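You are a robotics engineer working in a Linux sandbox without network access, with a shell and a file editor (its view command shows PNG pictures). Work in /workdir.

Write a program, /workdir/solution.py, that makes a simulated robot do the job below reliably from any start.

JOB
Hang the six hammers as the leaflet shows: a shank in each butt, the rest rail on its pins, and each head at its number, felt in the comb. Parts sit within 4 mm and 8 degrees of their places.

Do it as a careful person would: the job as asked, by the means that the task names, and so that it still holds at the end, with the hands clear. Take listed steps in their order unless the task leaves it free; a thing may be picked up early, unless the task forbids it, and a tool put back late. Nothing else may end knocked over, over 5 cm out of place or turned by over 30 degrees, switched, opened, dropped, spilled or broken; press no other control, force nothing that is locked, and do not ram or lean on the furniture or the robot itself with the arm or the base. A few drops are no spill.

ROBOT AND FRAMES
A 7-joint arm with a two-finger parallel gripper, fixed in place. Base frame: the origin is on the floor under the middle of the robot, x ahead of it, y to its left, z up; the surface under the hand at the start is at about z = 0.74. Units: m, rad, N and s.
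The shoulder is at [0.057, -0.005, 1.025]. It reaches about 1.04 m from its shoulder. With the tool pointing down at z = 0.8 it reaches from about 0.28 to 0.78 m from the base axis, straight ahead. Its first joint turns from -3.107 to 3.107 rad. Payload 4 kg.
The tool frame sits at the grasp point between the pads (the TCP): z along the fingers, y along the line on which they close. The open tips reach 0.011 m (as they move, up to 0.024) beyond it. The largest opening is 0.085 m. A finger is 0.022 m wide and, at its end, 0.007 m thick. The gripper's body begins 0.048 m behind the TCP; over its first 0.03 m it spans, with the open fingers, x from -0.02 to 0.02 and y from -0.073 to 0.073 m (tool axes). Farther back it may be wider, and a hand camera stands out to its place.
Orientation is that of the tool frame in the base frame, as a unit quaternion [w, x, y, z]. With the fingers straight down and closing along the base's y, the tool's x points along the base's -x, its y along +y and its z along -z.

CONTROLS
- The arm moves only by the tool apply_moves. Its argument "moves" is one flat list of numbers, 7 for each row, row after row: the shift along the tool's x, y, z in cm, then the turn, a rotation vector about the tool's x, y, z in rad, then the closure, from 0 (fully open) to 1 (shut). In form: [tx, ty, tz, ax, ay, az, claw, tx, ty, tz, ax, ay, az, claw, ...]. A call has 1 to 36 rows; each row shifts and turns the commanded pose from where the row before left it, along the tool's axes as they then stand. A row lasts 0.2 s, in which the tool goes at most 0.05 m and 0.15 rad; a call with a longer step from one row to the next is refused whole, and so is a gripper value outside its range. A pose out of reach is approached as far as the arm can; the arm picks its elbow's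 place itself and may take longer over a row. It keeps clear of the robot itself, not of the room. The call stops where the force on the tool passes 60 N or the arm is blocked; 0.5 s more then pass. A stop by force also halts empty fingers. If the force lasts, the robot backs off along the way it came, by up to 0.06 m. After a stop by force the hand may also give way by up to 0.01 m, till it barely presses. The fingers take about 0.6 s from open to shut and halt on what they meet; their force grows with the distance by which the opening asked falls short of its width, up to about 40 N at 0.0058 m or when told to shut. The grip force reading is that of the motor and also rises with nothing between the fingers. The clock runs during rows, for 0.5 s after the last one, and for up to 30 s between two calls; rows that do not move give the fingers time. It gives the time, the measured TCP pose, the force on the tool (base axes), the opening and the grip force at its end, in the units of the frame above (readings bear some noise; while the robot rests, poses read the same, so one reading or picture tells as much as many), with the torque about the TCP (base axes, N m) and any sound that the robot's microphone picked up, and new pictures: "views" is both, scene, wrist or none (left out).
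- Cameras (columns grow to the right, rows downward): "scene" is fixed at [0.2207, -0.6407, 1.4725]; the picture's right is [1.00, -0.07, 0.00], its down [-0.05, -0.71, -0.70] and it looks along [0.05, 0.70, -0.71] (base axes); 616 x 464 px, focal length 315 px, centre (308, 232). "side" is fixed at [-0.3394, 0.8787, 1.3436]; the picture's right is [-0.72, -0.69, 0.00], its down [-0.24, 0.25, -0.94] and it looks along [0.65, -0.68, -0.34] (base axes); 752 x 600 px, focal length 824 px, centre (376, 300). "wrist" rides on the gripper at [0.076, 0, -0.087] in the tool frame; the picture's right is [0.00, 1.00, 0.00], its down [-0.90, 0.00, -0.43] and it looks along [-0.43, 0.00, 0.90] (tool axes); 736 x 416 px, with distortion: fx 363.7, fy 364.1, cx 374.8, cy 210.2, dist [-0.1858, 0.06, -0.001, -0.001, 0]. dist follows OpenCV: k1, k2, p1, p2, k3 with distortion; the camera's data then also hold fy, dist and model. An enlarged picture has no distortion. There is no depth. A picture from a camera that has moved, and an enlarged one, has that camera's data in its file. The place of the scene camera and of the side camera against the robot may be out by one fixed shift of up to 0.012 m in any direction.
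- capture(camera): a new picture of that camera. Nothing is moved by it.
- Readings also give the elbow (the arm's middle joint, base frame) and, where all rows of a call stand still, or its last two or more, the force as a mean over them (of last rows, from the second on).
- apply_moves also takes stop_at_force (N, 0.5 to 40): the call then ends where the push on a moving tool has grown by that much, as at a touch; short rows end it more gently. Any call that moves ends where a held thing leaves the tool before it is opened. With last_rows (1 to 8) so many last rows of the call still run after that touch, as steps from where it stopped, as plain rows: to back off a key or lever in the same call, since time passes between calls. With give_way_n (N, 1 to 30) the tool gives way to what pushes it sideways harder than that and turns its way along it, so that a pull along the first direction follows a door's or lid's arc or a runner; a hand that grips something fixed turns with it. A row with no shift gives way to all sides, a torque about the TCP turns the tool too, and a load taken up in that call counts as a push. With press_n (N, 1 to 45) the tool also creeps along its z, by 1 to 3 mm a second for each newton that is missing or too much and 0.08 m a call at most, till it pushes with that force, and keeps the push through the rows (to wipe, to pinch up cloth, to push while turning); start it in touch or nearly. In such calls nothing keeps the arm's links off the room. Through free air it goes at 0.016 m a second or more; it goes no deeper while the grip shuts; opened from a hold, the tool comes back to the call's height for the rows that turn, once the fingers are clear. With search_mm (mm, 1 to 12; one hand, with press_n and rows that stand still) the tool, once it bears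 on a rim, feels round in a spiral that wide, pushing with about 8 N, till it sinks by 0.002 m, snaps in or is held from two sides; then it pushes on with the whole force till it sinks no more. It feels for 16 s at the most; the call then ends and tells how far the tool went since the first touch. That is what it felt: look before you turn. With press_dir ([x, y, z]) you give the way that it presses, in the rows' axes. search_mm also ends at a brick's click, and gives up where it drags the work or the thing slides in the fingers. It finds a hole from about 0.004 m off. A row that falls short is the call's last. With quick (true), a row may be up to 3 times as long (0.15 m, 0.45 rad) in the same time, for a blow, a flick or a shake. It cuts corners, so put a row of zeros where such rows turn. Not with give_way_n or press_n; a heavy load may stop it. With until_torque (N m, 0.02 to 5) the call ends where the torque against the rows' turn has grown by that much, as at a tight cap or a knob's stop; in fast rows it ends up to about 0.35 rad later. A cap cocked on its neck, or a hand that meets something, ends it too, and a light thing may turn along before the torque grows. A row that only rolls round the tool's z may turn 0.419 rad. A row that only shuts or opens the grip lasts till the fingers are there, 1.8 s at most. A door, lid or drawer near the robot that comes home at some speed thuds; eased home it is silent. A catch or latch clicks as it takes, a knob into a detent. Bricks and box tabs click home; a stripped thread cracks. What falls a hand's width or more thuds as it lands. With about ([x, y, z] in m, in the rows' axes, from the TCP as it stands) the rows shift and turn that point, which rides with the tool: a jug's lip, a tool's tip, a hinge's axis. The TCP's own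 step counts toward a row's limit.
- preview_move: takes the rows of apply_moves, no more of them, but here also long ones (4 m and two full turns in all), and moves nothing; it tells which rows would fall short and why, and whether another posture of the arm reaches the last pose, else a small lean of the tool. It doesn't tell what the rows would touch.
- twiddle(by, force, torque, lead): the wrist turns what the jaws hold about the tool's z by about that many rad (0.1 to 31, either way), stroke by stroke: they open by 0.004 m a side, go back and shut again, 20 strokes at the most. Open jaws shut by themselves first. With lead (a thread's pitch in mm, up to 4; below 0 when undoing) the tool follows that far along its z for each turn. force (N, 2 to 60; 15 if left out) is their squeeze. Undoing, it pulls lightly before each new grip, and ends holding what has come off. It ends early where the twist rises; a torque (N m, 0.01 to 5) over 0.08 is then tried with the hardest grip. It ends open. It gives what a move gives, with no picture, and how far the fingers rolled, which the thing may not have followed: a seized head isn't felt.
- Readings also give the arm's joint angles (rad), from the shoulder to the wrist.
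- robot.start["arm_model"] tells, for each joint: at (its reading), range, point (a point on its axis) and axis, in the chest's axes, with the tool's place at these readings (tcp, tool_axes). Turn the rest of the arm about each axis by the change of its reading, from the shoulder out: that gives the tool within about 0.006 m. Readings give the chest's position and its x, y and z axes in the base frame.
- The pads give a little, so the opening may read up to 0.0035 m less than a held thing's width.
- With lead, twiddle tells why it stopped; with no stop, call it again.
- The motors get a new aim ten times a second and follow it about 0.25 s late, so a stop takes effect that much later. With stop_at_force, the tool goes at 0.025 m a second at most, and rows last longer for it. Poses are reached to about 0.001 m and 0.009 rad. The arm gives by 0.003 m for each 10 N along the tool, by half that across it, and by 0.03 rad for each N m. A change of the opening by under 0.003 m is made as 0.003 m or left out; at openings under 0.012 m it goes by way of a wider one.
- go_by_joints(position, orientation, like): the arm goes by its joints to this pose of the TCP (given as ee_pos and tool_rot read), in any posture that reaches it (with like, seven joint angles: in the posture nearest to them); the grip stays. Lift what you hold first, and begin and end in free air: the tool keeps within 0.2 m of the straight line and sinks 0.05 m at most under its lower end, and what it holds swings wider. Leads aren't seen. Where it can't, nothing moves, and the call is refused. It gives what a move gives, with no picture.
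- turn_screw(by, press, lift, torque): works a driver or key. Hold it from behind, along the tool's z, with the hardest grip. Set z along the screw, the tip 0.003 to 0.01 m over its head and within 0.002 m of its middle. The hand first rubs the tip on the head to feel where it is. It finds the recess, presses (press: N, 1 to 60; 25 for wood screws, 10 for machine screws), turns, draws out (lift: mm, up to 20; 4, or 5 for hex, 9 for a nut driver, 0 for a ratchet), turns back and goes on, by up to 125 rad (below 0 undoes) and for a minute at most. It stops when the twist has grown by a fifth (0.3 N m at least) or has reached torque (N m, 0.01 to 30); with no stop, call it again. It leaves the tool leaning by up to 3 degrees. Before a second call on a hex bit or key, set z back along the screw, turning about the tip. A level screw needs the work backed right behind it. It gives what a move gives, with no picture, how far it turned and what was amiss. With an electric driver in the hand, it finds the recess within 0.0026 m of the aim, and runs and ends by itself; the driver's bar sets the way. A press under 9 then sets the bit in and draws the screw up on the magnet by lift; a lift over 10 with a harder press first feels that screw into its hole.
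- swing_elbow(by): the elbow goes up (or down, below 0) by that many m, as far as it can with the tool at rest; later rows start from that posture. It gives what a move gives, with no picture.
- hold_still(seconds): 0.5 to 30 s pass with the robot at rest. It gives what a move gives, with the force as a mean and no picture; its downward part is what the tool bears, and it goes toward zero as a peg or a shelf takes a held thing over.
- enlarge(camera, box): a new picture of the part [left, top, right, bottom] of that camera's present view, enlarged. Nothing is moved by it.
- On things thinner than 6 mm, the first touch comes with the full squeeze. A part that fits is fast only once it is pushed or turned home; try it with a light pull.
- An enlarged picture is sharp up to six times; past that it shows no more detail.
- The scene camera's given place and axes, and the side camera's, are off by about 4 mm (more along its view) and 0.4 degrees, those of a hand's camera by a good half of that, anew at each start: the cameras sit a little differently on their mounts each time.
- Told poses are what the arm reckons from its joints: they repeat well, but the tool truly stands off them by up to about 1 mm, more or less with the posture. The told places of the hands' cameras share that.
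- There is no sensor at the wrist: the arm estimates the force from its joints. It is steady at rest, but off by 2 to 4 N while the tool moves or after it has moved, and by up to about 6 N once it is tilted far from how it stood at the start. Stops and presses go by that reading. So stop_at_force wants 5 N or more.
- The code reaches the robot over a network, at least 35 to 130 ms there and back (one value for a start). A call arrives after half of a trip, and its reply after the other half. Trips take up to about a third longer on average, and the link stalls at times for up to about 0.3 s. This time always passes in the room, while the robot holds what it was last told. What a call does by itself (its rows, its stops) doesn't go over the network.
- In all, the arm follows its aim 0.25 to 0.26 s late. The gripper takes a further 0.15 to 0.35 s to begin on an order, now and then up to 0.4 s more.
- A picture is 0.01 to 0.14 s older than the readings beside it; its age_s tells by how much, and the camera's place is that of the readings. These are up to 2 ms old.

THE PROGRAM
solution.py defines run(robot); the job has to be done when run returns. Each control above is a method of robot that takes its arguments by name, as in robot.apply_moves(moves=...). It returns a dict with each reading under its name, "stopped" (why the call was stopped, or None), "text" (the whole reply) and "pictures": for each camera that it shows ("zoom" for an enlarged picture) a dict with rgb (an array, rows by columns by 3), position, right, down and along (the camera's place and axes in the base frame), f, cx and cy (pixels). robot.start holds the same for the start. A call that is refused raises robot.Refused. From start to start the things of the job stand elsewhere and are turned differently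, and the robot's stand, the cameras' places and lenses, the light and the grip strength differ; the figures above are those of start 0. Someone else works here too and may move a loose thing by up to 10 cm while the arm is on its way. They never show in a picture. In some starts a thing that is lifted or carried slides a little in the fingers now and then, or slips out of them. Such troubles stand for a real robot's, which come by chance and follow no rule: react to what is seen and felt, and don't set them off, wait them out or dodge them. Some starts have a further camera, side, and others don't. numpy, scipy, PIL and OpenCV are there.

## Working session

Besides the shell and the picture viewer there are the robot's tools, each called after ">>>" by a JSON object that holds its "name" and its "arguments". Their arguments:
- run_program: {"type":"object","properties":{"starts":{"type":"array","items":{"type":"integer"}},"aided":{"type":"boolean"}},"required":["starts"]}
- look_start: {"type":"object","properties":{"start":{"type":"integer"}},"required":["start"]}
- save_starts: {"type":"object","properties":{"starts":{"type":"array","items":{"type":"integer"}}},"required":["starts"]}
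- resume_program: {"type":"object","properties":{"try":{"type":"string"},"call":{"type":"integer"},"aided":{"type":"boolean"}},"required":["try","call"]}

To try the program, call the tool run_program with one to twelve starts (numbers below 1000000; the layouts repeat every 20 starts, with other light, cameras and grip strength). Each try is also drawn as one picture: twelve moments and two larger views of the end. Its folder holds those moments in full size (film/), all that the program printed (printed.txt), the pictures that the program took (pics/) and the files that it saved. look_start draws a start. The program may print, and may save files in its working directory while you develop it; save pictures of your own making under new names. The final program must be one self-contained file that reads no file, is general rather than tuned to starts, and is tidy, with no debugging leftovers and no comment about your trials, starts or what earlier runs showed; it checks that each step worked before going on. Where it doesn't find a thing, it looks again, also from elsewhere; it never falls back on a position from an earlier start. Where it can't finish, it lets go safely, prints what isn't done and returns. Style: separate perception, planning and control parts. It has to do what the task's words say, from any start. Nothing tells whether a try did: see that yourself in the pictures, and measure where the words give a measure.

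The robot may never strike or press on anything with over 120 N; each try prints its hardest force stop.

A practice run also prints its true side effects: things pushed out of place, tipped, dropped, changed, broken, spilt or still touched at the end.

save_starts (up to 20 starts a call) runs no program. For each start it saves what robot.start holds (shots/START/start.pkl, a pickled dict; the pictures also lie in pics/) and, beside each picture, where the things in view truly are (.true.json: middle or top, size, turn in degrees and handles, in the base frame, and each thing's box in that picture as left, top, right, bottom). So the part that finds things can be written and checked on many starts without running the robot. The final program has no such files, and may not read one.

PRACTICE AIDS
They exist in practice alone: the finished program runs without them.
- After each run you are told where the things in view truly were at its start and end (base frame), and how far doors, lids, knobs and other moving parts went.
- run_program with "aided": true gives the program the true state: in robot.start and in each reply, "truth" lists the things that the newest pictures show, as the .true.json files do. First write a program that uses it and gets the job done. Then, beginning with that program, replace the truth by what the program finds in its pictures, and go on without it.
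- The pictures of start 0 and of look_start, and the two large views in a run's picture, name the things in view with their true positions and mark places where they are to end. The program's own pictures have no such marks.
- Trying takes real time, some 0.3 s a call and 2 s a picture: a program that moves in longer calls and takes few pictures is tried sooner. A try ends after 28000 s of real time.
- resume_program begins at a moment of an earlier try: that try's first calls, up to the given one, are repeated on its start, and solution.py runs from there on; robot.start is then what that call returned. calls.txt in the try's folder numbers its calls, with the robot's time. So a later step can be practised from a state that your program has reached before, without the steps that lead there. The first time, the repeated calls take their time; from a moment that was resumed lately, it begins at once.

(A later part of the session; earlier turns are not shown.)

View /tmp/a.png

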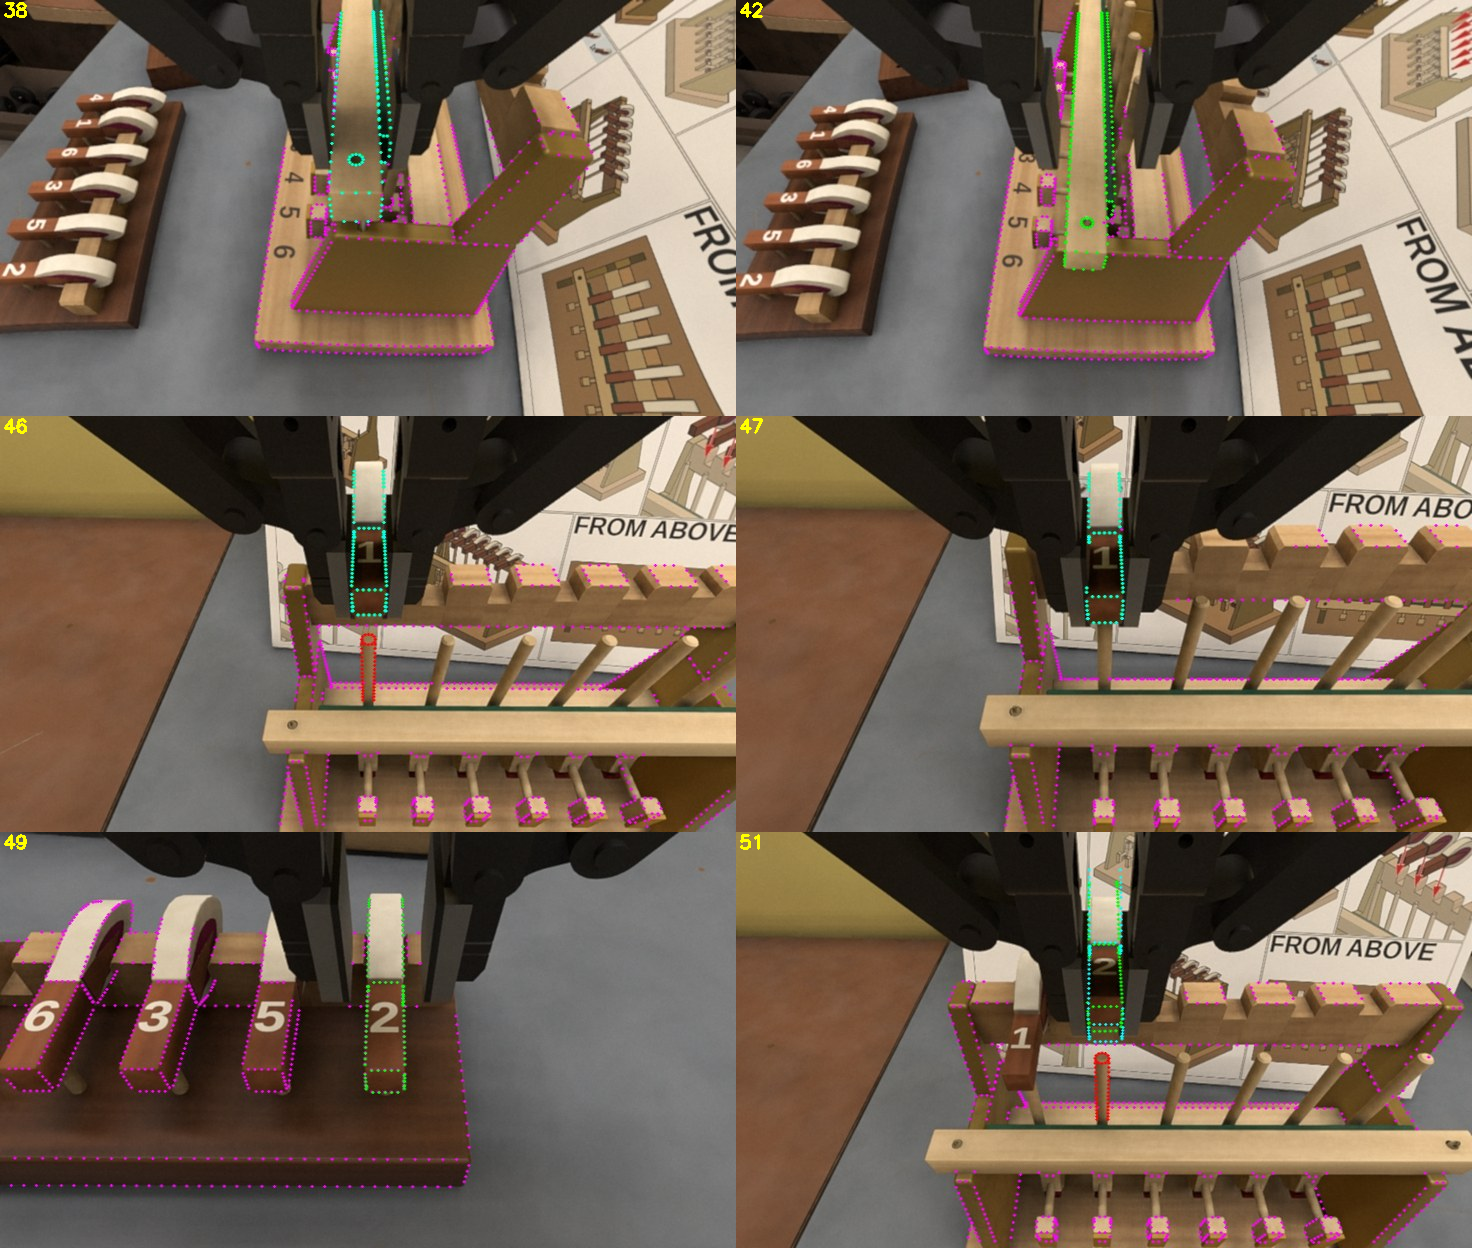

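```bash
cd /workdir && wc -l src/*.py && cat src/a_model.py
```

```text
  349 src/a_model.py
  261 src/b_vision.py
   91 src/c_bench.py
  173 src/d_plan.py
  129 src/e_control.py
  292 src/f_job.py
   80 src/z_debug.py
 1375 total
"""Hang six piano hammers on their jig: the shanks, the rest rail, then the heads by number.

The parts of the program, in order: geometry, models of the things, perception (the models'
edges are fitted to wrist pictures), planning (grips and waypoints), control, and the job.
Lengths are in mm and angles in rad; a pose is a 4 x 4 matrix.
"""
import functools
import itertools

import cv2
import numpy as np
from scipy.ndimage import gaussian_filter1d
from scipy.optimize import linear_sum_assignment
from scipy.spatial import ConvexHull
from scipy.spatial.transform import Rotation

# ======================================================================================
# Geometry
# ======================================================================================

X, Y, Z = np.eye(3)
ORIGIN = np.zeros(3)
DEGREE = np.pi / 180


def pose(offset=ORIGIN, rotvec=ORIGIN):
    matrix = np.eye(4)
    matrix[:3, :3] = Rotation.from_rotvec(rotvec).as_matrix()
    matrix[:3, 3] = offset
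    return matrix


def shift(x=0.0, y=0.0, z=0.0):
    matrix = np.eye(4)
    matrix[:3, 3] = x, y, z
    return matrix


def turn(axis, angle, about=ORIGIN):
    return pose(about, np.multiply(axis, angle)) @ shift(*np.negative(about))


def inverse(matrix):
    return np.linalg.inv(matrix)


def mapped(matrix, points):
    return np.asarray(points, float) @ matrix[:3, :3].T + matrix[:3, 3]


def rotvec_of(matrix):
    return Rotation.from_matrix(matrix[:3, :3]).as_rotvec()


def length(vector):
    return np.linalg.norm(vector, axis=-1)


def unit(vector):
    return vector / np.maximum(length(vector), 1e-9)[..., None]


def wrapped(angle):
    return (angle + np.pi) % (2 * np.pi) - np.pi


def heading_of(vector):
    return np.arctan2(vector[1], vector[0])


def angle_between(a, b):
    return np.arccos(np.clip(unit(a) @ unit(b), -1, 1))


def ramp(value, low, high):
    return np.clip((value - low) / (high - low), 0, 1)


# ======================================================================================
# Models. The x axis of jig, rack, heads and rail runs along the row from hammer 1 to 6;
# y points to the felt side. Jig, rack and stand have their origins on the table.
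# ======================================================================================

TABLE_Z = 740.0
SLOT_X = 32.0 * (np.arange(6) - 2.5)
BORE_Y, BORE_MOUTH_Z, BORE_FLOOR_Z = -5.0, 90.0, 73.5
PIN_X, PIN_Y, PIN_TOP_Z, CHEEK_TOP_Z = 115.0, -20.75, 138.0, 118.0
SHANK_LENGTH, SHANK_RADIUS = 105.0, 2.75
STAND_HOLES = [(x, y) for y in (-24.0, 24.0) for x in (-40.0, 0.0, 40.0)]
STAND_TOP_Z, STAND_FLOOR_Z = 30.6, 10.0
RACK_PEG_Y, RACK_HEAD_Z = -22.5, 40.2
TAIL_HALF, HUNG_HEAD_Z = 5.2, 177.0
RAIL_HALF_LENGTH, RAIL_HALF = 127.9, 8.0
PAD_LENGTH, PAD_HALF_WIDTH, PAD_THICKNESS, FULL_OPENING = 35.0, 11.0, 6.56, 85.2


class Shape:
    """A rigid model: points on its edges, the convex solids that fill it, coloured spots."""

    def __init__(self, spacing):
        self.spacing = spacing
        self.edges = np.zeros((0, 8))  # point, tangent, radius (of a rod's outline), weight
        self.solids = np.zeros((0, 14, 4))  # bounding planes, normals outward
        self.spots = []  # (colour, height, points in plan)

    def _add(self, points, tangents, radius, weight=None):
        weight = weight or min(1.0, np.sqrt(4 / len(points)))
        rest = np.tile([radius, weight], (len(points), 1))
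        rows = np.hstack([points, np.broadcast_to(tangents, points.shape), rest])
        self.edges = np.vstack([self.edges, rows])

    def line(self, start, end, radius=0.0):
        along = np.subtract(end, start, dtype=float)
        count = max(2, int(length(along) / self.spacing))
        parts = np.arange(1, count + 1) / (count + 1)
        self._add(start + np.outer(parts, along), unit(along), radius)

    def loop(self, corners):
        for start, end in zip(corners, corners[1:] + corners[:1]):
            self.line(start, end)

    def ring(self, centre, radius, degrees=range(0, 360, 30), weight=None):
        angles = np.array(degrees) * DEGREE
        outward = np.column_stack([np.cos(angles), np.sin(angles), 0 * angles])
        self._add(centre + radius * outward, np.cross(Z, outward), 0.0, weight)

    def solid(self, corners):
        planes = np.unique(ConvexHull(np.array(corners, float)).equations.round(5), axis=0)
        padded = np.resize(planes, self.solids.shape[1:])
        self.solids = np.concatenate([self.solids, padded[None]])

    def prism(self, x_range, profile, ridges=True):
        """A convex profile in (y, z), drawn out along x."""
        near, far = ([(x, y, z) for y, z in profile] for x in x_range)
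        self.solid(near + far)
        self.loop(near)
        self.loop(far)
        if ridges:
            for start, end in zip(near, far):
                self.line(start, end)

    def box(self, x_range, y_range, z_range):
        (y0, y1), (z0, z1) = y_range, z_range
        self.prism(x_range, [(y0, z0), (y1, z0), (y1, z1), (y0, z1)])

    def rod(self, x, y, z_range, radius):
        for side in (-radius, radius):
            self.line((x, y, z_range[0]), (x, y, z_range[1]), side)
        angles = np.arange(8) * np.pi / 4
        self.solid([(x + radius * np.cos(a), y + radius * np.sin(a), z)
                    for a in angles for z in z_range])

    def comb(self, half_length, y_range, z_range, floors):
        """A bar with a notch for each head."""
        (y0, y1), (z0, z1) = y_range, z_range
        ends = np.r_[-half_length, np.add.outer(SLOT_X, [-7.15, 7.15]).ravel(), half_length]
        for left, right in ends.reshape(-1, 2):
            self.solid(list(itertools.product((left, right), y_range, z_range)))
            self.loop([(left, y0, z1), (right, y0, z1), (right, y1, z1), (left, y1, z1)])
        for x, floor in zip(SLOT_X, floors):
            self.solid(list(itertools.product((x - 8, x + 8), y_range, (z0, floor))))
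        for y in y_range:
            self.line((-half_length, y, z0), (half_length, y, z0))

    def paint(self, colour, z, xs, ys):
        self.spots.append((colour, z, np.array(list(itertools.product(xs, ys)), float)))

    def surround(self, half_x, half_y):
        """The table that shows all round a thing that stands by itself."""
        self.paint("table", 0, np.linspace(-half_x, half_x, 9), (-half_y, half_y))
        self.paint("table", 0, (-half_x, half_x), np.linspace(-half_y, half_y, 7)[1:-1])


def both(half, centre=0.0):
    return centre - half, centre + half


def jig_shape():
    shape = Shape(5.0)
    shape.box(both(139.7), both(74.7), (0, 23.2))
    for side in (-1, 1):
        cheek = both(4.5, side * PIN_X)
        shape.prism(cheek, [(-54.7, 23.2), (64.3, 23.2), (46.7, 117.9), (-31.9, 117.9)])
        shape.prism(cheek, [(18.1, 117.9), (46.7, 117.9), (46.7, 174.9), (28.8, 174.9)])
        shape.rod(side * PIN_X, PIN_Y, (CHEEK_TOP_Z, PIN_TOP_Z - 3), 2.0)
    shape.box(both(110.5), (11.2, 32.9), (60, 81.9))
    shape.comb(110.5, (30.15, 45.25), (147.7, 175.9), 160.9 + 1.58 * np.arange(6))
    for x in SLOT_X:
        shape.box(both(6.0, x), (-11.9, 2.1), (75.3, 90.2))
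        shape.ring((x, BORE_Y, 90.1), 4.0)
        shape.box(both(4.8, x), (-44.5, -36.1), (55, 76.0))
    shape.paint("pale", 23, np.linspace(-130, 130, 9), np.linspace(-66, 66, 5))
    shape.paint("pale", 82, np.linspace(-100, 100, 7), (22,))
    shape.paint("pale", 165, np.linspace(-104, 104, 14), (38,))
    shape.surround(155, 90)
    return shape


def stand_shape():
    shape = Shape(4.0)
    shape.box(both(59.8), both(44.8), (0, STAND_TOP_Z))
    shape.paint("dark", STAND_TOP_Z, np.linspace(-53, 53, 6), np.linspace(-38, 38, 5))
    shape.surround(78, 63)
    return shape


def rack_shape():
    shape = Shape(4.0)
    shape.box(both(104.4), both(46.85), (0, 19.0))
    shape.comb(98.8, (12.3, 27.4), (19.0, 39.3), [24.0] * 6)
    between = np.linspace(-96, 96, 7)
    shape.paint("dark", 19, np.linspace(-96, 96, 13), (-41, -28, -15))
    shape.paint("pale", 39, between, (16, 23))
    shape.surround(120, 62)
    return shape


def shank_shape():
    """The origin is at the middle of the lower end; z runs along the shank."""
    shape = Shape(3.0)
    shape.rod(0, 0, (0.8, SHANK_LENGTH - 0.8), SHANK_RADIUS)
    shape.ring((0, 0, 0.8), SHANK_RADIUS)
    shape.ring((0, 0, SHANK_LENGTH - 0.8), SHANK_RADIUS)
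    return shape


def held_shank_shape():
    """A shank as the camera, on its -y side, sees it in the fingers: its ends count the most."""
    shape = Shape(5.0)
    shape.rod(0, 0, (0.8, SHANK_LENGTH - 0.8), SHANK_RADIUS)
    shape.ring((0, 0, 0.8), SHANK_RADIUS, range(210, 331, 15), 1.0)
    shape.ring((0, 0, SHANK_LENGTH - 0.8), SHANK_RADIUS, range(30, 151, 15), 1.0)
    return shape


def head_shape(number):
    """The origin is on the bore's axis, half way through the tail. Head 1 is the thickest."""
    shape = Shape(2.0)
    shape.box(both(TAIL_HALF), (-12, 20), both(TAIL_HALF))
    half = 16 - 1.6 * (number - 1)
    upper = [(20, 5.4), (30.6, 1.45 + 0.73 * half), (41.8, half), (50.6, 0.89 * half),
             (58.6, 0.6 * half)]
    lower = [(y, -z) for y, z in reversed(upper)]
    shape.prism(both(5.25), upper + [(66, 0)] + lower, ridges=False)
    return shape


def rail_shape():
    """The origin is at the middle of the wood; the holes run along z."""
    shape = Shape(4.0)
    shape.box(both(RAIL_HALF_LENGTH), both(7.9), both(RAIL_HALF))
    shape.box(both(103.3), (7.9, 11.75), both(6.8))
    for x, z in itertools.product(both(PIN_X), both(RAIL_HALF)):
        shape.ring((x, 0, z), 2.25)
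    shape.paint("pale", 12, np.linspace(-122, 122, 25), (-2, 2))
    shape.paint("table", 8, (-150, -144, -138, 138, 144, 150), (-3, 3))
    shape.surround(140, 30)
    return shape


def fingertip_depth(opening):
    """How far the fingertips reach beyond the tool's origin."""
    return np.sqrt(57.15 ** 2 - (opening / 2 - 5.2) ** 2) - 33


def pads_shape(opening):
    """The edges of the finger pads that the wrist camera sees, in the tool frame."""
    shape = Shape(2.0)
    tip, x = fingertip_depth(opening) - 1, PAD_HALF_WIDTH
    for side in (-1, 1):
        inner, seam, outer = side * (opening / 2 + np.array([0, 1.58, PAD_THICKNESS]))
        for edge_x, y in ((-x, inner), (x, inner), (x, seam), (x, outer)):
            shape.line((edge_x, y, tip - PAD_LENGTH), (edge_x, y, tip))
        shape.line((-x, inner, tip), (x, inner, tip))
        shape.line((x, inner, tip), (x, outer, tip))
        shape.line((x, seam, tip - PAD_LENGTH), (x, outer, tip - PAD_LENGTH))
    return shape


@functools.lru_cache(maxsize=None)
def gripper_shape(opening):
    """Fingers, linkage and palm in the tool frame."""
    shape = Shape(4.0)
    tip, inner = fingertip_depth(opening), opening / 2
    for side in (-1, 1):
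        finger = [(inner, tip), (inner + 9, tip), (inner + 14, tip - 5), (inner + 14, tip - 42),
                  (inner, tip - 42)]
        link = [(inner + 2, tip - 42), (inner + 19, tip - 40), (inner + 29, tip - 48),
                (max(68, inner + 31), -68), (60, -90), (min(inner + 2, 12), -70)]
        shape.prism(both(PAD_HALF_WIDTH), [(side * y, z) for y, z in finger])
        shape.prism(both(20), [(side * y, z) for y, z in link])
    shape.box(both(20), both(38), (-78, -48))
    return shape


def wrist_shape():
    """What stands behind the palm, the camera included, in the tool frame."""
    shape = Shape(10.0)
    shape.box(both(40), both(40), (-150, -72))
    shape.box((-62, -40), both(22), (-125, -80))
    shape.box((58, 98), both(18), (-120, -76))
    shape.box(both(50), both(50), (-350, -150))
    return shape


class Thing:
    """A shape at a pose, which is kept relative to whatever carries the thing."""

    def __init__(self, name, shape, local=None, carrier=None):
        self.name, self.shape, self.carrier = name, shape, carrier
        self.local = np.eye(4) if local is None else local

    @property
    def pose(self):
        return self.local if self.carrier is None else self.carrier.pose @ self.local

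    @pose.setter
    def pose(self, value):
        self.local = value if self.carrier is None else inverse(self.carrier.pose) @ value

    def hand_to(self, carrier):
        current = self.pose
        self.carrier = carrier
        self.pose = current

    def at(self, where):
        return Thing(self.name, self.shape, where)

    def points(self):
        return mapped(self.pose, self.shape.edges[:, :3])

    def distance_to(self, points):
        """A lower bound of each point's distance from the thing; negative inside."""
        planes = self.shape.solids
        local = mapped(inverse(self.pose), points)
        heights = np.tensordot(local, planes[..., :3], (1, 2)) + planes[..., 3]
        return heights.max(2).min(1)

    def hides(self, points, eye):
        """Which of the points cannot be seen from the eye for this thing."""
        planes, to_local = self.shape.solids, inverse(self.pose)
        local = mapped(to_local, points)
        height = np.tensordot(local, planes[..., :3], (1, 2)) + planes[..., 3] + 0.25
        rise = np.tensordot(mapped(to_local, eye) - local, planes[..., :3], (1, 2))
        crossing = -height / np.where(np.abs(rise) < 1e-9, 1e-9, rise)
        enter = np.where(rise <= -1e-9, crossing, 0).max(2, initial=0)
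        leave = np.where(rise > -1e-9, crossing, 1).min(2, initial=1)
        return (enter < leave).any(1)
```

```bash
cd /workdir && cat src/b_vision.py
```

```text
# ======================================================================================
# Perception
# ======================================================================================

class View:
    """A picture with its camera's pose and lens, and the things that may block the sight."""

    def __init__(self, picture, camera, blockers=()):
        self.image = cv2.GaussianBlur(picture["rgb"].astype(np.float32), (0, 0), 0.8)
        self.size = np.array(self.image.shape[1::-1])
        self.camera, self.eye = camera, camera[:3, 3]
        self.focal = np.array([picture["f"], picture.get("fy", picture["f"])])
        self.centre = np.array([picture["cx"], picture["cy"]]) - 0.5
        self.distortion = picture.get("dist")
        self.blockers = list(blockers)

    def project(self, points):
        local = mapped(inverse(self.camera), points)
        flat = local[..., :2] / np.maximum(local[..., 2:], 1e-3)
        if self.distortion is not None:
            k1, k2, p1, p2, k3 = self.distortion
            r2 = np.minimum((flat ** 2).sum(-1, keepdims=True), 3.0)
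            radial = 1 + r2 * (k1 + r2 * (k2 + r2 * k3)) + 2 * (flat @ (p2, p1))[..., None]
            flat = flat * radial + r2 * (p2, p1)
        return flat * self.focal + self.centre

    def shows(self, points, scenery=()):
        pixels = self.project(points)
        shown = ((pixels > 5) & (pixels < self.size - 6)).all(1)
        for thing in [*self.blockers, *scenery]:
            if shown.any() and len(thing.shape.solids):
                shown[shown] = ~thing.hides(points[shown], self.eye)
        return shown

    def sample(self, pixels, image=None):
        """The picture at a two-dimensional array of pixel positions."""
        pixels = pixels.astype(np.float32)
        source = self.image if image is None else image
        return cv2.remap(source, pixels[..., 0], pixels[..., 1], cv2.INTER_CUBIC,
                         borderMode=cv2.BORDER_REPLICATE)


def told_camera(picture):
    axes = np.column_stack([picture["right"], picture["down"], picture["along"]])
    return pose(1000 * np.array(picture["position"]), Rotation.from_matrix(axes).as_rotvec())


# ---- Fitting a model's edges to pictures ---------------------------------------------

class Outline:
    """The visible edge points of some things in one view."""

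    def __init__(self, things, view, scenery):
        edges = np.vstack([thing.shape.edges for thing in things])
        points = np.vstack([thing.points() for thing in things])
        tangents = np.vstack([thing.shape.edges[:, 3:6] @ thing.pose[:3, :3].T
                              for thing in things])
        normals = np.cross(tangents, unit(points - view.eye))
        points = points + unit(normals) * edges[:, 6:7]
        shown = length(normals) > 0.25
        shown[shown] = view.shows(points[shown], [*things, *scenery])
        self.view, self.points, self.weights = view, points[shown], edges[shown, 7]
        self.normals = unit(normals[shown])
        self.pixels = view.project(self.points)
        self.across = view.project(self.points + self.normals) - self.pixels
        self.along = unit(view.project(self.points + tangents[shown]) - self.pixels)
        self.scale = length(self.across)

    def contrast(self, offsets):
        """At these offsets across each edge: the relative change of colour per pixel, and
        how nearly that change runs straight across."""
        track = self.pixels[:, None] + self.across[:, None] * offsets[:, None]
        back, middle, ahead = (self.view.sample(track + k * self.along[:, None])
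                               for k in (-2, 0, 2))
        colour = (back + middle + ahead) / 3
        across = length(np.gradient(colour, offsets, axis=1)) / self.scale[:, None]
        lengthwise = length(ahead - back) / 4
        return across / (length(colour) + 50), ramp(lengthwise / (across + 1e-6), 0.6, 0.25)


class EdgeEvidence:
    """Where the pictures show edges near the model's, and how a small motion shifts those."""

    def __init__(self, outlines, frame, leeway):
        points = mapped(inverse(frame), np.vstack([o.points for o in outlines]))
        normals = np.vstack([o.normals for o in outlines]) @ frame[:3, :3]
        self.weights = np.concatenate([o.weights for o in outlines])
        self.pixel = 1 / np.concatenate([o.scale for o in outlines])
        self.jacobian = np.hstack([normals, np.cross(points, normals)])
        self.travel = np.percentile(length(self.jacobian * leeway), 90)
        pixel = np.median(self.pixel)
        span = 1.2 * self.travel + max(1.5, 4 * pixel)
        self.offsets = np.linspace(-span, span, int(min(4 * span / pixel, 300)))
        self.step = self.offsets[1] - self.offsets[0]
        contrast, straight = np.hstack([o.contrast(self.offsets) for o in outlines
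                                        if len(o.points)])
        before, after = np.roll(contrast, 1, 1), np.roll(contrast, -1, 1)
        is_peak = (contrast > before) & (contrast >= after)
        is_peak[:, [0, -1]] = False
        self.peaks = contrast * is_peak * straight
        self.strength = self.peaks ** 2 / (self.peaks ** 2 + 0.03 ** 2)
        curve = np.minimum(before - 2 * contrast + after, -1e-9)
        self.places = self.offsets + is_peak * self.step * (before - after) / (2 * curve)

    def support(self, motions):
        """For each motion, about how many edge points it lays on edges of the picture."""
        blur = max(self.travel / 12, np.median(self.pixel)) / self.step
        presence = np.minimum(2.5 * blur * gaussian_filter1d(self.strength, blur), 1)
        index = np.rint((motions @ self.jacobian.T - self.offsets[0]) / self.step).astype(int)
        rows = np.arange(len(presence))
        return presence[rows, index.clip(0, len(self.offsets) - 1)] @ self.weights

    def nearest(self, motion, band):
        """For each point the offset of its edge from the moved model, and its strength."""
        rows = np.arange(len(self.peaks))[:, None]
        expected = (self.jacobian @ motion)[:, None]
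        half = int(2.5 * np.median(band) / self.step) + 2
        near = np.rint((expected - self.offsets[0]) / self.step).astype(int)
        near = (near + np.arange(-half, half + 1)).clip(0, len(self.offsets) - 1)
        miss = self.places[rows, near] - expected
        merit = np.sqrt(self.peaks[rows, near]) * np.exp(-0.5 * (miss / band[:, None]) ** 2)
        choice = merit.argmax(1)[:, None]
        return miss[rows, choice][:, 0], self.strength[rows, near[rows, choice]][:, 0]

    def refine(self, motion, so_far, doubt, tolerance):
        """Robust least squares on the nearest edges, held back by the doubt.

        Returns the motion and the weight of the edge points that it fits.
        """
        noise = np.hypot(tolerance, 0.5 * self.pixel)
        for band in (4.0, 3.0, 2.0, 1.5, 1.5):
            miss, strength = self.nearest(motion, band * noise)
            weights = self.weights * strength / ((1 + (miss / (band * noise)) ** 2) * noise) ** 2
            normal = self.jacobian.T @ (self.jacobian * weights[:, None]) + np.diag(doubt ** -2.0)
            pull = self.jacobian.T @ (weights * miss) - (so_far + motion) / doubt ** 2
            motion = motion + np.linalg.solve(normal, pull)
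        return motion, self.weights @ (strength * np.exp(-0.25 * (miss / noise) ** 2))


def fit(things, views, scenery, doubt, about=ORIGIN, tolerance=0.25):
    """Fit things that move as one to the views.

    doubt holds the standard deviations of the first thing's pose: three shifts and three turns
    along its own axes, about its point `about`. Returns its fitted pose and the share of the
    visible model edges that the pictures bear out.
    """
    doubt, start = np.asarray(doubt, float), things[0].pose @ shift(*about)
    others = [thing for thing in scenery if thing not in things]
    scatter = np.random.default_rng(0).uniform(-1, 1, (4000, 6))
    total, frame, share = np.zeros(6), start, 0.0

    def strain(motion):
        return 0.5 * (((total + motion) / doubt) ** 2).sum(-1)

    for spread in (2.0, 0.8, 0.0):
        placed = [thing.at(frame @ inverse(start) @ thing.pose) for thing in things]
        outlines = [Outline(placed, view, others) for view in views]
        if sum(len(outline.points) for outline in outlines) < 12:
            return things[0].pose, 0.0
        evidence = EdgeEvidence(outlines, frame, spread * doubt)
        seeds = [np.zeros(6)]
        if spread:
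            motions = scatter * spread * doubt
            seeds += list(motions[np.argsort(strain(motions) - evidence.support(motions))[:8]])
        refined = [evidence.refine(seed, total, doubt, tolerance) for seed in seeds]
        motion, fitted = max(refined, key=lambda result: result[1] - strain(result[0]))
        total, share = total + motion, fitted / evidence.weights.sum()
        frame = start @ pose(total[:3], total[3:])
    return frame @ shift(*np.negative(about)), float(share)


# ---- Finding things by colour --------------------------------------------------------

def tones(image):
    """Warmth, greenness and lightness, on a logarithmic scale."""
    red, green, blue = np.moveaxis(np.log(np.maximum(image, 0) + 6), -1, 0)
    return np.stack([red - blue, green - (red + blue) / 2, (red + green + blue) / 3], -1)


def table_tone(view):
    """The table is the coolest large surface in a wide view."""
    values = tones(view.image).reshape(-1, 3)
    values = values[values[:, 2] > np.percentile(values[:, 2], 30)]
    return np.median(values[values[:, 0] < np.percentile(values[:, 0], 20)], axis=0)


def colour_maps(view, table):
    """For each colour of the models, how well each pixel matches it, from 0 to 1."""
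    warmth, green, light = np.moveaxis(tones(view.image) - table, -1, 0)
    cool = ramp(np.abs(warmth), 0.2, 0.08)
    if (cool > 0.9).mean() > 0.05:
        light = light - np.median(light[cool > 0.9])
    warm = ramp(warmth, 0.15, 0.28)
    maps = {
        "table": cool * ramp(light, 0.45, 0.3),
        "pale": warm * ramp(green, 0.01, 0.035) * ramp(light, -0.9, -0.4),
        "dark": warm * ramp(green, 0.0, -0.025),
        "white": ramp(warmth, 0.35, 0.25) * ramp(light, 0.2, 0.4),
        "green": ramp(green - 0.3 * warmth, 0.08, 0.2),
    }
    return {name: values.astype(np.float32) for name, values in maps.items()}


def likely_places(shape, view, table, count, cell=5.0):
    """Poses on the table at which the shape's coloured spots match the view, with their
    scores (1 at the most), the best first."""
    xs, ys = np.arange(-100, 1150, cell), np.arange(-850, 850, cell)
    plan = np.stack(np.meshgrid(xs, ys, indexing="ij"), -1)
    maps, margin, layers = colour_maps(view, table), 40, []
    for colour, z, spots in shape.spots:
        points = np.dstack([plan, np.full(plan.shape[:2], TABLE_Z + z)])
        shown = view.shows(points.reshape(-1, 3)).reshape(plan.shape[:2])
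        match = (2 * view.sample(view.project(points), maps[colour]).clip(0, 1) - 1) * shown
        layers.append((cv2.GaussianBlur(match, (0, 0), 0.8), spots))
    rows, columns = len(xs) - 2 * margin, len(ys) - 2 * margin
    yaws = np.arange(0, 360, 4) * DEGREE
    scores = np.zeros((len(yaws), rows, columns), np.float32)
    for score, yaw in zip(scores, yaws):
        for match, spots in layers:
            for i, j in np.rint(spots @ turn(Z, yaw)[:2, :2].T / cell).astype(int) + margin:
                score += match[i:i + rows, j:j + columns]
    best = scores.max(0) / sum(len(spots) for _, spots in layers)
    best_yaw, places = scores.argmax(0), []
    for _ in range(count):
        i, j = np.unravel_index(best.argmax(), best.shape)
        place = pose((xs[i + margin], ys[j + margin], TABLE_Z), Z * yaws[best_yaw[i, j]])
        places.append((place, float(best[i, j])))
        best[max(i - 12, 0):i + 13, max(j - 12, 0):j + 13] = -np.inf
    return places


# ---- Reading the heads' numbers ------------------------------------------------------

def glyph(ink):
    """The ink of one digit, cropped, brought to a common size and to unit contrast."""
    ys, xs = np.nonzero(ink > (ink.max() + np.median(ink)) / 2)
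    if len(ys) == 0:
        return np.zeros(16 * 24)
    crop = ink[ys.min():ys.max() + 1, xs.min():xs.max() + 1].astype(np.float32)
    small = cv2.GaussianBlur(cv2.resize(crop, (16, 24), interpolation=cv2.INTER_AREA), (0, 0), 1)
    return unit((small - small.mean()).ravel())


def drawn_digit(number):
    sheet = np.zeros((120, 100), np.uint8)
    cv2.putText(sheet, str(number), (15, 95), cv2.FONT_HERSHEY_SIMPLEX, 3, 255, 13)
    if number == 1:
        cv2.line(sheet, (30, 95), (66, 95), 255, 11)
    return glyph(sheet)


def read_numbers(view, head_poses):
    """The number on each head's tail, and the likeness of the least clear one to its digit."""
    xs, ys = np.meshgrid(np.linspace(-4.4, 4.4, 36), np.linspace(15, -4, 76))
    patch = np.dstack([xs, ys, np.full(xs.shape, TAIL_HALF)])
    seen = [glyph(view.sample(view.project(mapped(where, patch)))[..., 2]) for where in head_poses]
    likeness = np.array(seen) @ np.array([drawn_digit(number) for number in range(1, 7)]).T
    rows, columns = linear_sum_assignment(-likeness)
    return [int(column) + 1 for column in columns], likeness[rows, columns].min()
```

```bash
cd /workdir && cat src/c_bench.py src/d_plan.py
```

```text
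# ---- What is known of the things on the table ----------------------------------------

STANDING_DOUBT = np.array([3, 3, 1.2, 0.004, 0.004, 0.015])
SPOTTED_DOUBT = np.array([7, 7, 1.5, 0.004, 0.004, 0.05])
GOOD_FIT = 0.42


class Bench:
    """The things of the job and their poses, kept up to date from wrist pictures."""

    def __init__(self):
        self.jig = Thing("jig", jig_shape())
        self.stand = Thing("shank stand", stand_shape())
        self.rack = Thing("head rack", rack_shape())
        self.rail = Thing("rest rail", rail_shape())
        self.shanks = [Thing("shank", shank_shape(), shift(x, y, STAND_FLOOR_Z), self.stand)
                       for x, y in STAND_HOLES]
        self.heads = [Thing("head", head_shape(3), shift(x, RACK_PEG_Y, RACK_HEAD_Z), self.rack)
                      for x in SLOT_X]
        self.everything = [self.jig, self.stand, self.rack, self.rail, *self.shanks, *self.heads]
        self.missing = {self.jig, self.stand, self.rack, self.rail}
        self.table = None

    def scenery(self):
        """The things whose places are known."""
        return [thing for thing in self.everything
                if thing not in self.missing and thing.carrier not in self.missing]

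    def loaded(self, thing):
        """A thing together with those of its parts that help to recognise it."""
        if thing is self.jig:
            return [thing]
        return [thing] + [part for part in self.everything if part.carrier is thing]

    def blockers(self, thing):
        return self.scenery() + [part for part in self.everything if part.carrier is thing]

    def track(self, thing, view):
        """Refine the pose of a thing that stands on the table; False if it is not there."""
        where, share = fit(self.loaded(thing), [view], self.blockers(thing), STANDING_DOUBT)
        if share >= GOOD_FIT:
            thing.pose = where
        return share >= GOOD_FIT

    def spot(self, thing, view):
        """Search a wide view for a thing that stands on the table."""
        if self.table is None:
            self.table = table_tone(view)
        before, fits = thing.pose, [(thing.pose, 0.0)]
        for place, score in likely_places(thing.shape, view, self.table, 3):
            for flip in (0, np.pi):
                if score > 0.45:
                    thing.pose = place @ turn(Z, flip) @ shift(z=RAIL_HALF * (thing is self.rail))
                    fits.append(fit(self.loaded(thing), [view], self.blockers(thing),
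                                    SPOTTED_DOUBT))
        where, share = max(fits, key=lambda result: result[1])
        found = share >= GOOD_FIT + 0.05
        thing.pose = where if found else before
        if found:
            self.missing.discard(thing)
        return found

    def measure(self, part, view, doubt, about=ORIGIN):
        """Refine the pose of a part that has a little play; returns the share of fitted edges."""
        where, share = fit([part], [view], self.scenery(), doubt, about, tolerance=0.15)
        if share >= 0.25:
            part.pose = where
        return share

    def number_heads(self, view):
        """Read the numbers and sort the heads by them; False if they cannot be read."""
        numbers, likeness = read_numbers(view, [head.pose for head in self.heads])
        if likeness < 0.4:
            return False
        for head, number in zip(self.heads, numbers):
            head.name, head.shape = f"head {number}", head_shape(number)
        self.heads.sort(key=lambda head: head.name)
        return True

    def face_rail(self, view):
        """Settle which side of the lying rail bears the green cloth; False if neither shows it."""
        green, scores = colour_maps(view, self.table)["green"], []
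        xs, ys = np.meshgrid(np.linspace(-95, 95, 40), np.linspace(7, 15, 9))
        strip = np.dstack([xs, ys, np.full(xs.shape, 5.0)])
        options = [self.rail.pose @ turn(Z, flip) for flip in (0, np.pi)]
        for where in options:
            scores.append(view.sample(view.project(mapped(where, strip)), green).max(0).mean())
        self.rail.pose = options[int(np.argmax(scores))]
        return max(scores) > 0.3 + min(scores) and self.track(self.rail, view)


# ======================================================================================
# Planning
# ======================================================================================

SHOULDER = np.array([60.0, 0.0, 1025.0])
UPPER_ARM, FOREARM, WRIST_TO_TOOL = 420.8, 314.4, 309.5
EASY_REACH, FULL_REACH = 708.0, 730.0
SAFE_HEIGHT = 200.0  # over the table, for the lowest point of the hand and what it holds
WRIST = wrist_shape()

# Fingers down, closing along x, with the camera on the -y side.
HAND_DOWN = turn(unit(X - Y), np.pi)

SHANK_GRIP_Z, SHANK_OPENING, HEAD_OPENING, RAIL_OPENING = 89.0, 19.0, 19.0, 36.0
RAIL_GRIP_X = 99.0


def wrist_offset(tool):
    return tool[:3, 3] - WRIST_TO_TOOL * tool[:3, 2] - SHOULDER


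def stretch(tool):
    """The distance from shoulder to wrist that a tool pose asks for."""
    return length(wrist_offset(tool))


def wrist_roll(tool):
    """The angle of the last joint at a tool pose, with the elbow up."""
    span, outward = min(stretch(tool), FULL_REACH), unit(wrist_offset(tool))
    along = (UPPER_ARM ** 2 - FOREARM ** 2 + span ** 2) / (2 * span)
    rise = np.sqrt(max(UPPER_ARM ** 2 - along ** 2, 0))
    forearm = (span - along) * outward - rise * unit(Z - outward[2] * outward)
    return heading_of(forearm @ tool[:3, :3])


def twist_between(start, goal):
    """The part of the turn from one tool pose to another that is a roll about the fingers."""
    _, _, z, w = Rotation.from_matrix(start[:3, :3].T @ goal[:3, :3]).as_quat()
    return wrapped(2 * np.arctan2(z, w))


def feasible_twist(start, goal, last_joint):
    """The roll to the goal, the long way round if the last joint would else meet its stop."""
    twist = twist_between(start, goal)
    expected = last_joint + wrapped(wrist_roll(start) - last_joint) - twist
    expected += wrapped(wrist_roll(goal) - expected)
    slack = 0.3 if stretch(goal) < 640 else 0.04
    return twist + 2 * np.pi * np.sign(expected) * (abs(expected) > np.pi + slack)


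def between(start, goal, pivot, step, twist=None):
    """Tool poses from start to goal, on which the pivot (tool frame) moves in a straight line."""
    short = twist_between(start, goal)
    twist = short if twist is None else twist
    swing = rotvec_of(inverse(start) @ goal @ turn(Z, -short))
    first, last = mapped(start, pivot), mapped(goal, pivot)
    angle = np.hypot(length(swing), twist)
    count = int(max((length(last - first) + angle * length(pivot)) / step, angle / 0.14)) + 1
    poses = []
    for part in np.arange(1, count + 1) / count:
        turned = start @ pose(rotvec=part * swing) @ turn(Z, part * twist)
        poses.append(shift(*(first + part * (last - first) - mapped(turned, pivot))) @ turned)
    return poses


def leaned(tool, about, axis=None):
    """The tool pose, leant toward the robot about a point as little as brings it in reach."""
    axis = unit(np.cross(Z, about - SHOULDER)) if axis is None else axis
    options = [turn(axis, angle * DEGREE, about) @ tool
               for angle in sorted(range(-40, 41), key=abs)]
    return min(options, key=lambda option: max(stretch(option), EASY_REACH + 8))


def raised(tool, outline):
    """The tool pose at which the outline (points in the tool frame) is at a safe height."""
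    points = mapped(tool, outline)
    lift = shift(z=max(0.0, TABLE_Z + SAFE_HEIGHT - points[:, 2].min()))
    return leaned(lift @ tool, mapped(lift, points[points[:, 2].argmin()]))


def clearance(tool, opening, scenery):
    """The least distance of the hand from the table and from the scenery."""
    hand = [Thing("gripper", gripper_shape(round(opening)), tool), Thing("wrist", WRIST, tool)]
    points = np.vstack([part.points() for part in hand])
    low, high = points.min(0) - 15, points.max(0) + 15
    gaps = [points[:, 2].min() - TABLE_Z]
    for thing in scenery:
        near = thing.points()
        near = near[((near > low) & (near < high)).all(1)]
        if len(near):
            gaps.append(thing.distance_to(points[points[:, 2] < near[:, 2].max() + 15]).min(initial=15))
            gaps += [part.distance_to(near).min() for part in hand]
    return min(gaps)


def pinch(point, pitch, depth):
    """A grip from above that puts the tool's axis, depth along it, at the point.

    With a positive pitch the hand leans to the camera's side.
    """
    return shift(*point) @ turn(X, pitch) @ HAND_DOWN @ shift(z=-depth)


def shank_grip(pitch):
    return pinch((0, 0, SHANK_GRIP_Z), pitch, 9.0)


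def head_grip(pitch):
    return pinch((0, 2, 0), pitch, 9.0)


def rail_grip(end, pitch):
    """A grip between the rail's hole and the outer shank, with the camera beyond that end."""
    tip = (end * RAIL_GRIP_X, 1.9, 2 - RAIL_HALF + PAD_HALF_WIDTH * np.sin(abs(pitch)))
    return shift(*tip) @ turn(Z, end * np.pi / 2) @ pinch(ORIGIN, pitch, fingertip_depth(20))


def strain_of(tools):
    """The cost of the longest reach among some tool poses."""
    longest = max(stretch(tool) for tool in tools)
    return np.inf if longest > FULL_REACH else 0.5 * max(0.0, longest - EASY_REACH)


def cheapest(options, cost, acceptable):
    """The option of least finite cost among the acceptable ones, or None."""
    ranked = sorted((cost(option), index) for index, option in enumerate(options))
    return next((options[index] for price, index in ranked
                 if np.isfinite(price) and acceptable(options[index])), None)


def upright_grip(grip_at, places, opening, scenery):
    """The least pitched grip with which the hand reaches all of a part's places and fits there."""
    def cost(pitch):
        return abs(pitch) + strain_of([place @ grip_at(pitch * DEGREE) for place in places])

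    def acceptable(pitch):
        return all(clearance(place @ grip_at(pitch * DEGREE), opening, scenery) > 1
                   for place in places)

    pitch = cheapest(range(-30, 46, 2), cost, acceptable)
    return None if pitch is None else grip_at(pitch * DEGREE)


def plan_rail(lying, seat, scenery):
    """The grip for the rail, and the pose on the pins at which to let go of it, or None."""
    def poses(option):
        end, pitch, roll = option
        return rail_grip(end, pitch * DEGREE), seat @ shift(z=7) @ turn(X, roll * DEGREE)

    def cost(option):
        grip, release = poses(option)
        tools = [shift(z=25) @ lying @ grip, shift(z=16) @ release @ grip]
        nearness = length(mapped(seat, grip[:3, 3])[:2]) / 50
        return abs(option[1] - 15) / 5 + 2 * abs(option[2]) + nearness + strain_of(tools)

    def acceptable(option):
        grip, release = poses(option)
        return (clearance(lying @ grip, RAIL_OPENING, scenery) > 2
                and clearance(release @ grip, 27, scenery) > 1)

    options = list(itertools.product((-1, 1), range(0, 41, 5), range(-8, 9, 2)))
    option = cheapest(options, cost, acceptable)
    return None if option is None else poses(option)


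def viewpoint(target, distance, mount, heading):
    """A tool pose from which the camera sees the target, clear of the fingers."""
    tool = turn(Z, heading - np.pi / 2) @ HAND_DOWN
    sight = tool[:3, :3] @ unit(Z - 0.3 * X)
    tool = shift(*(target - distance * sight - mapped(tool, mount[:3, 3]))) @ tool
    return leaned(tool, target)
```

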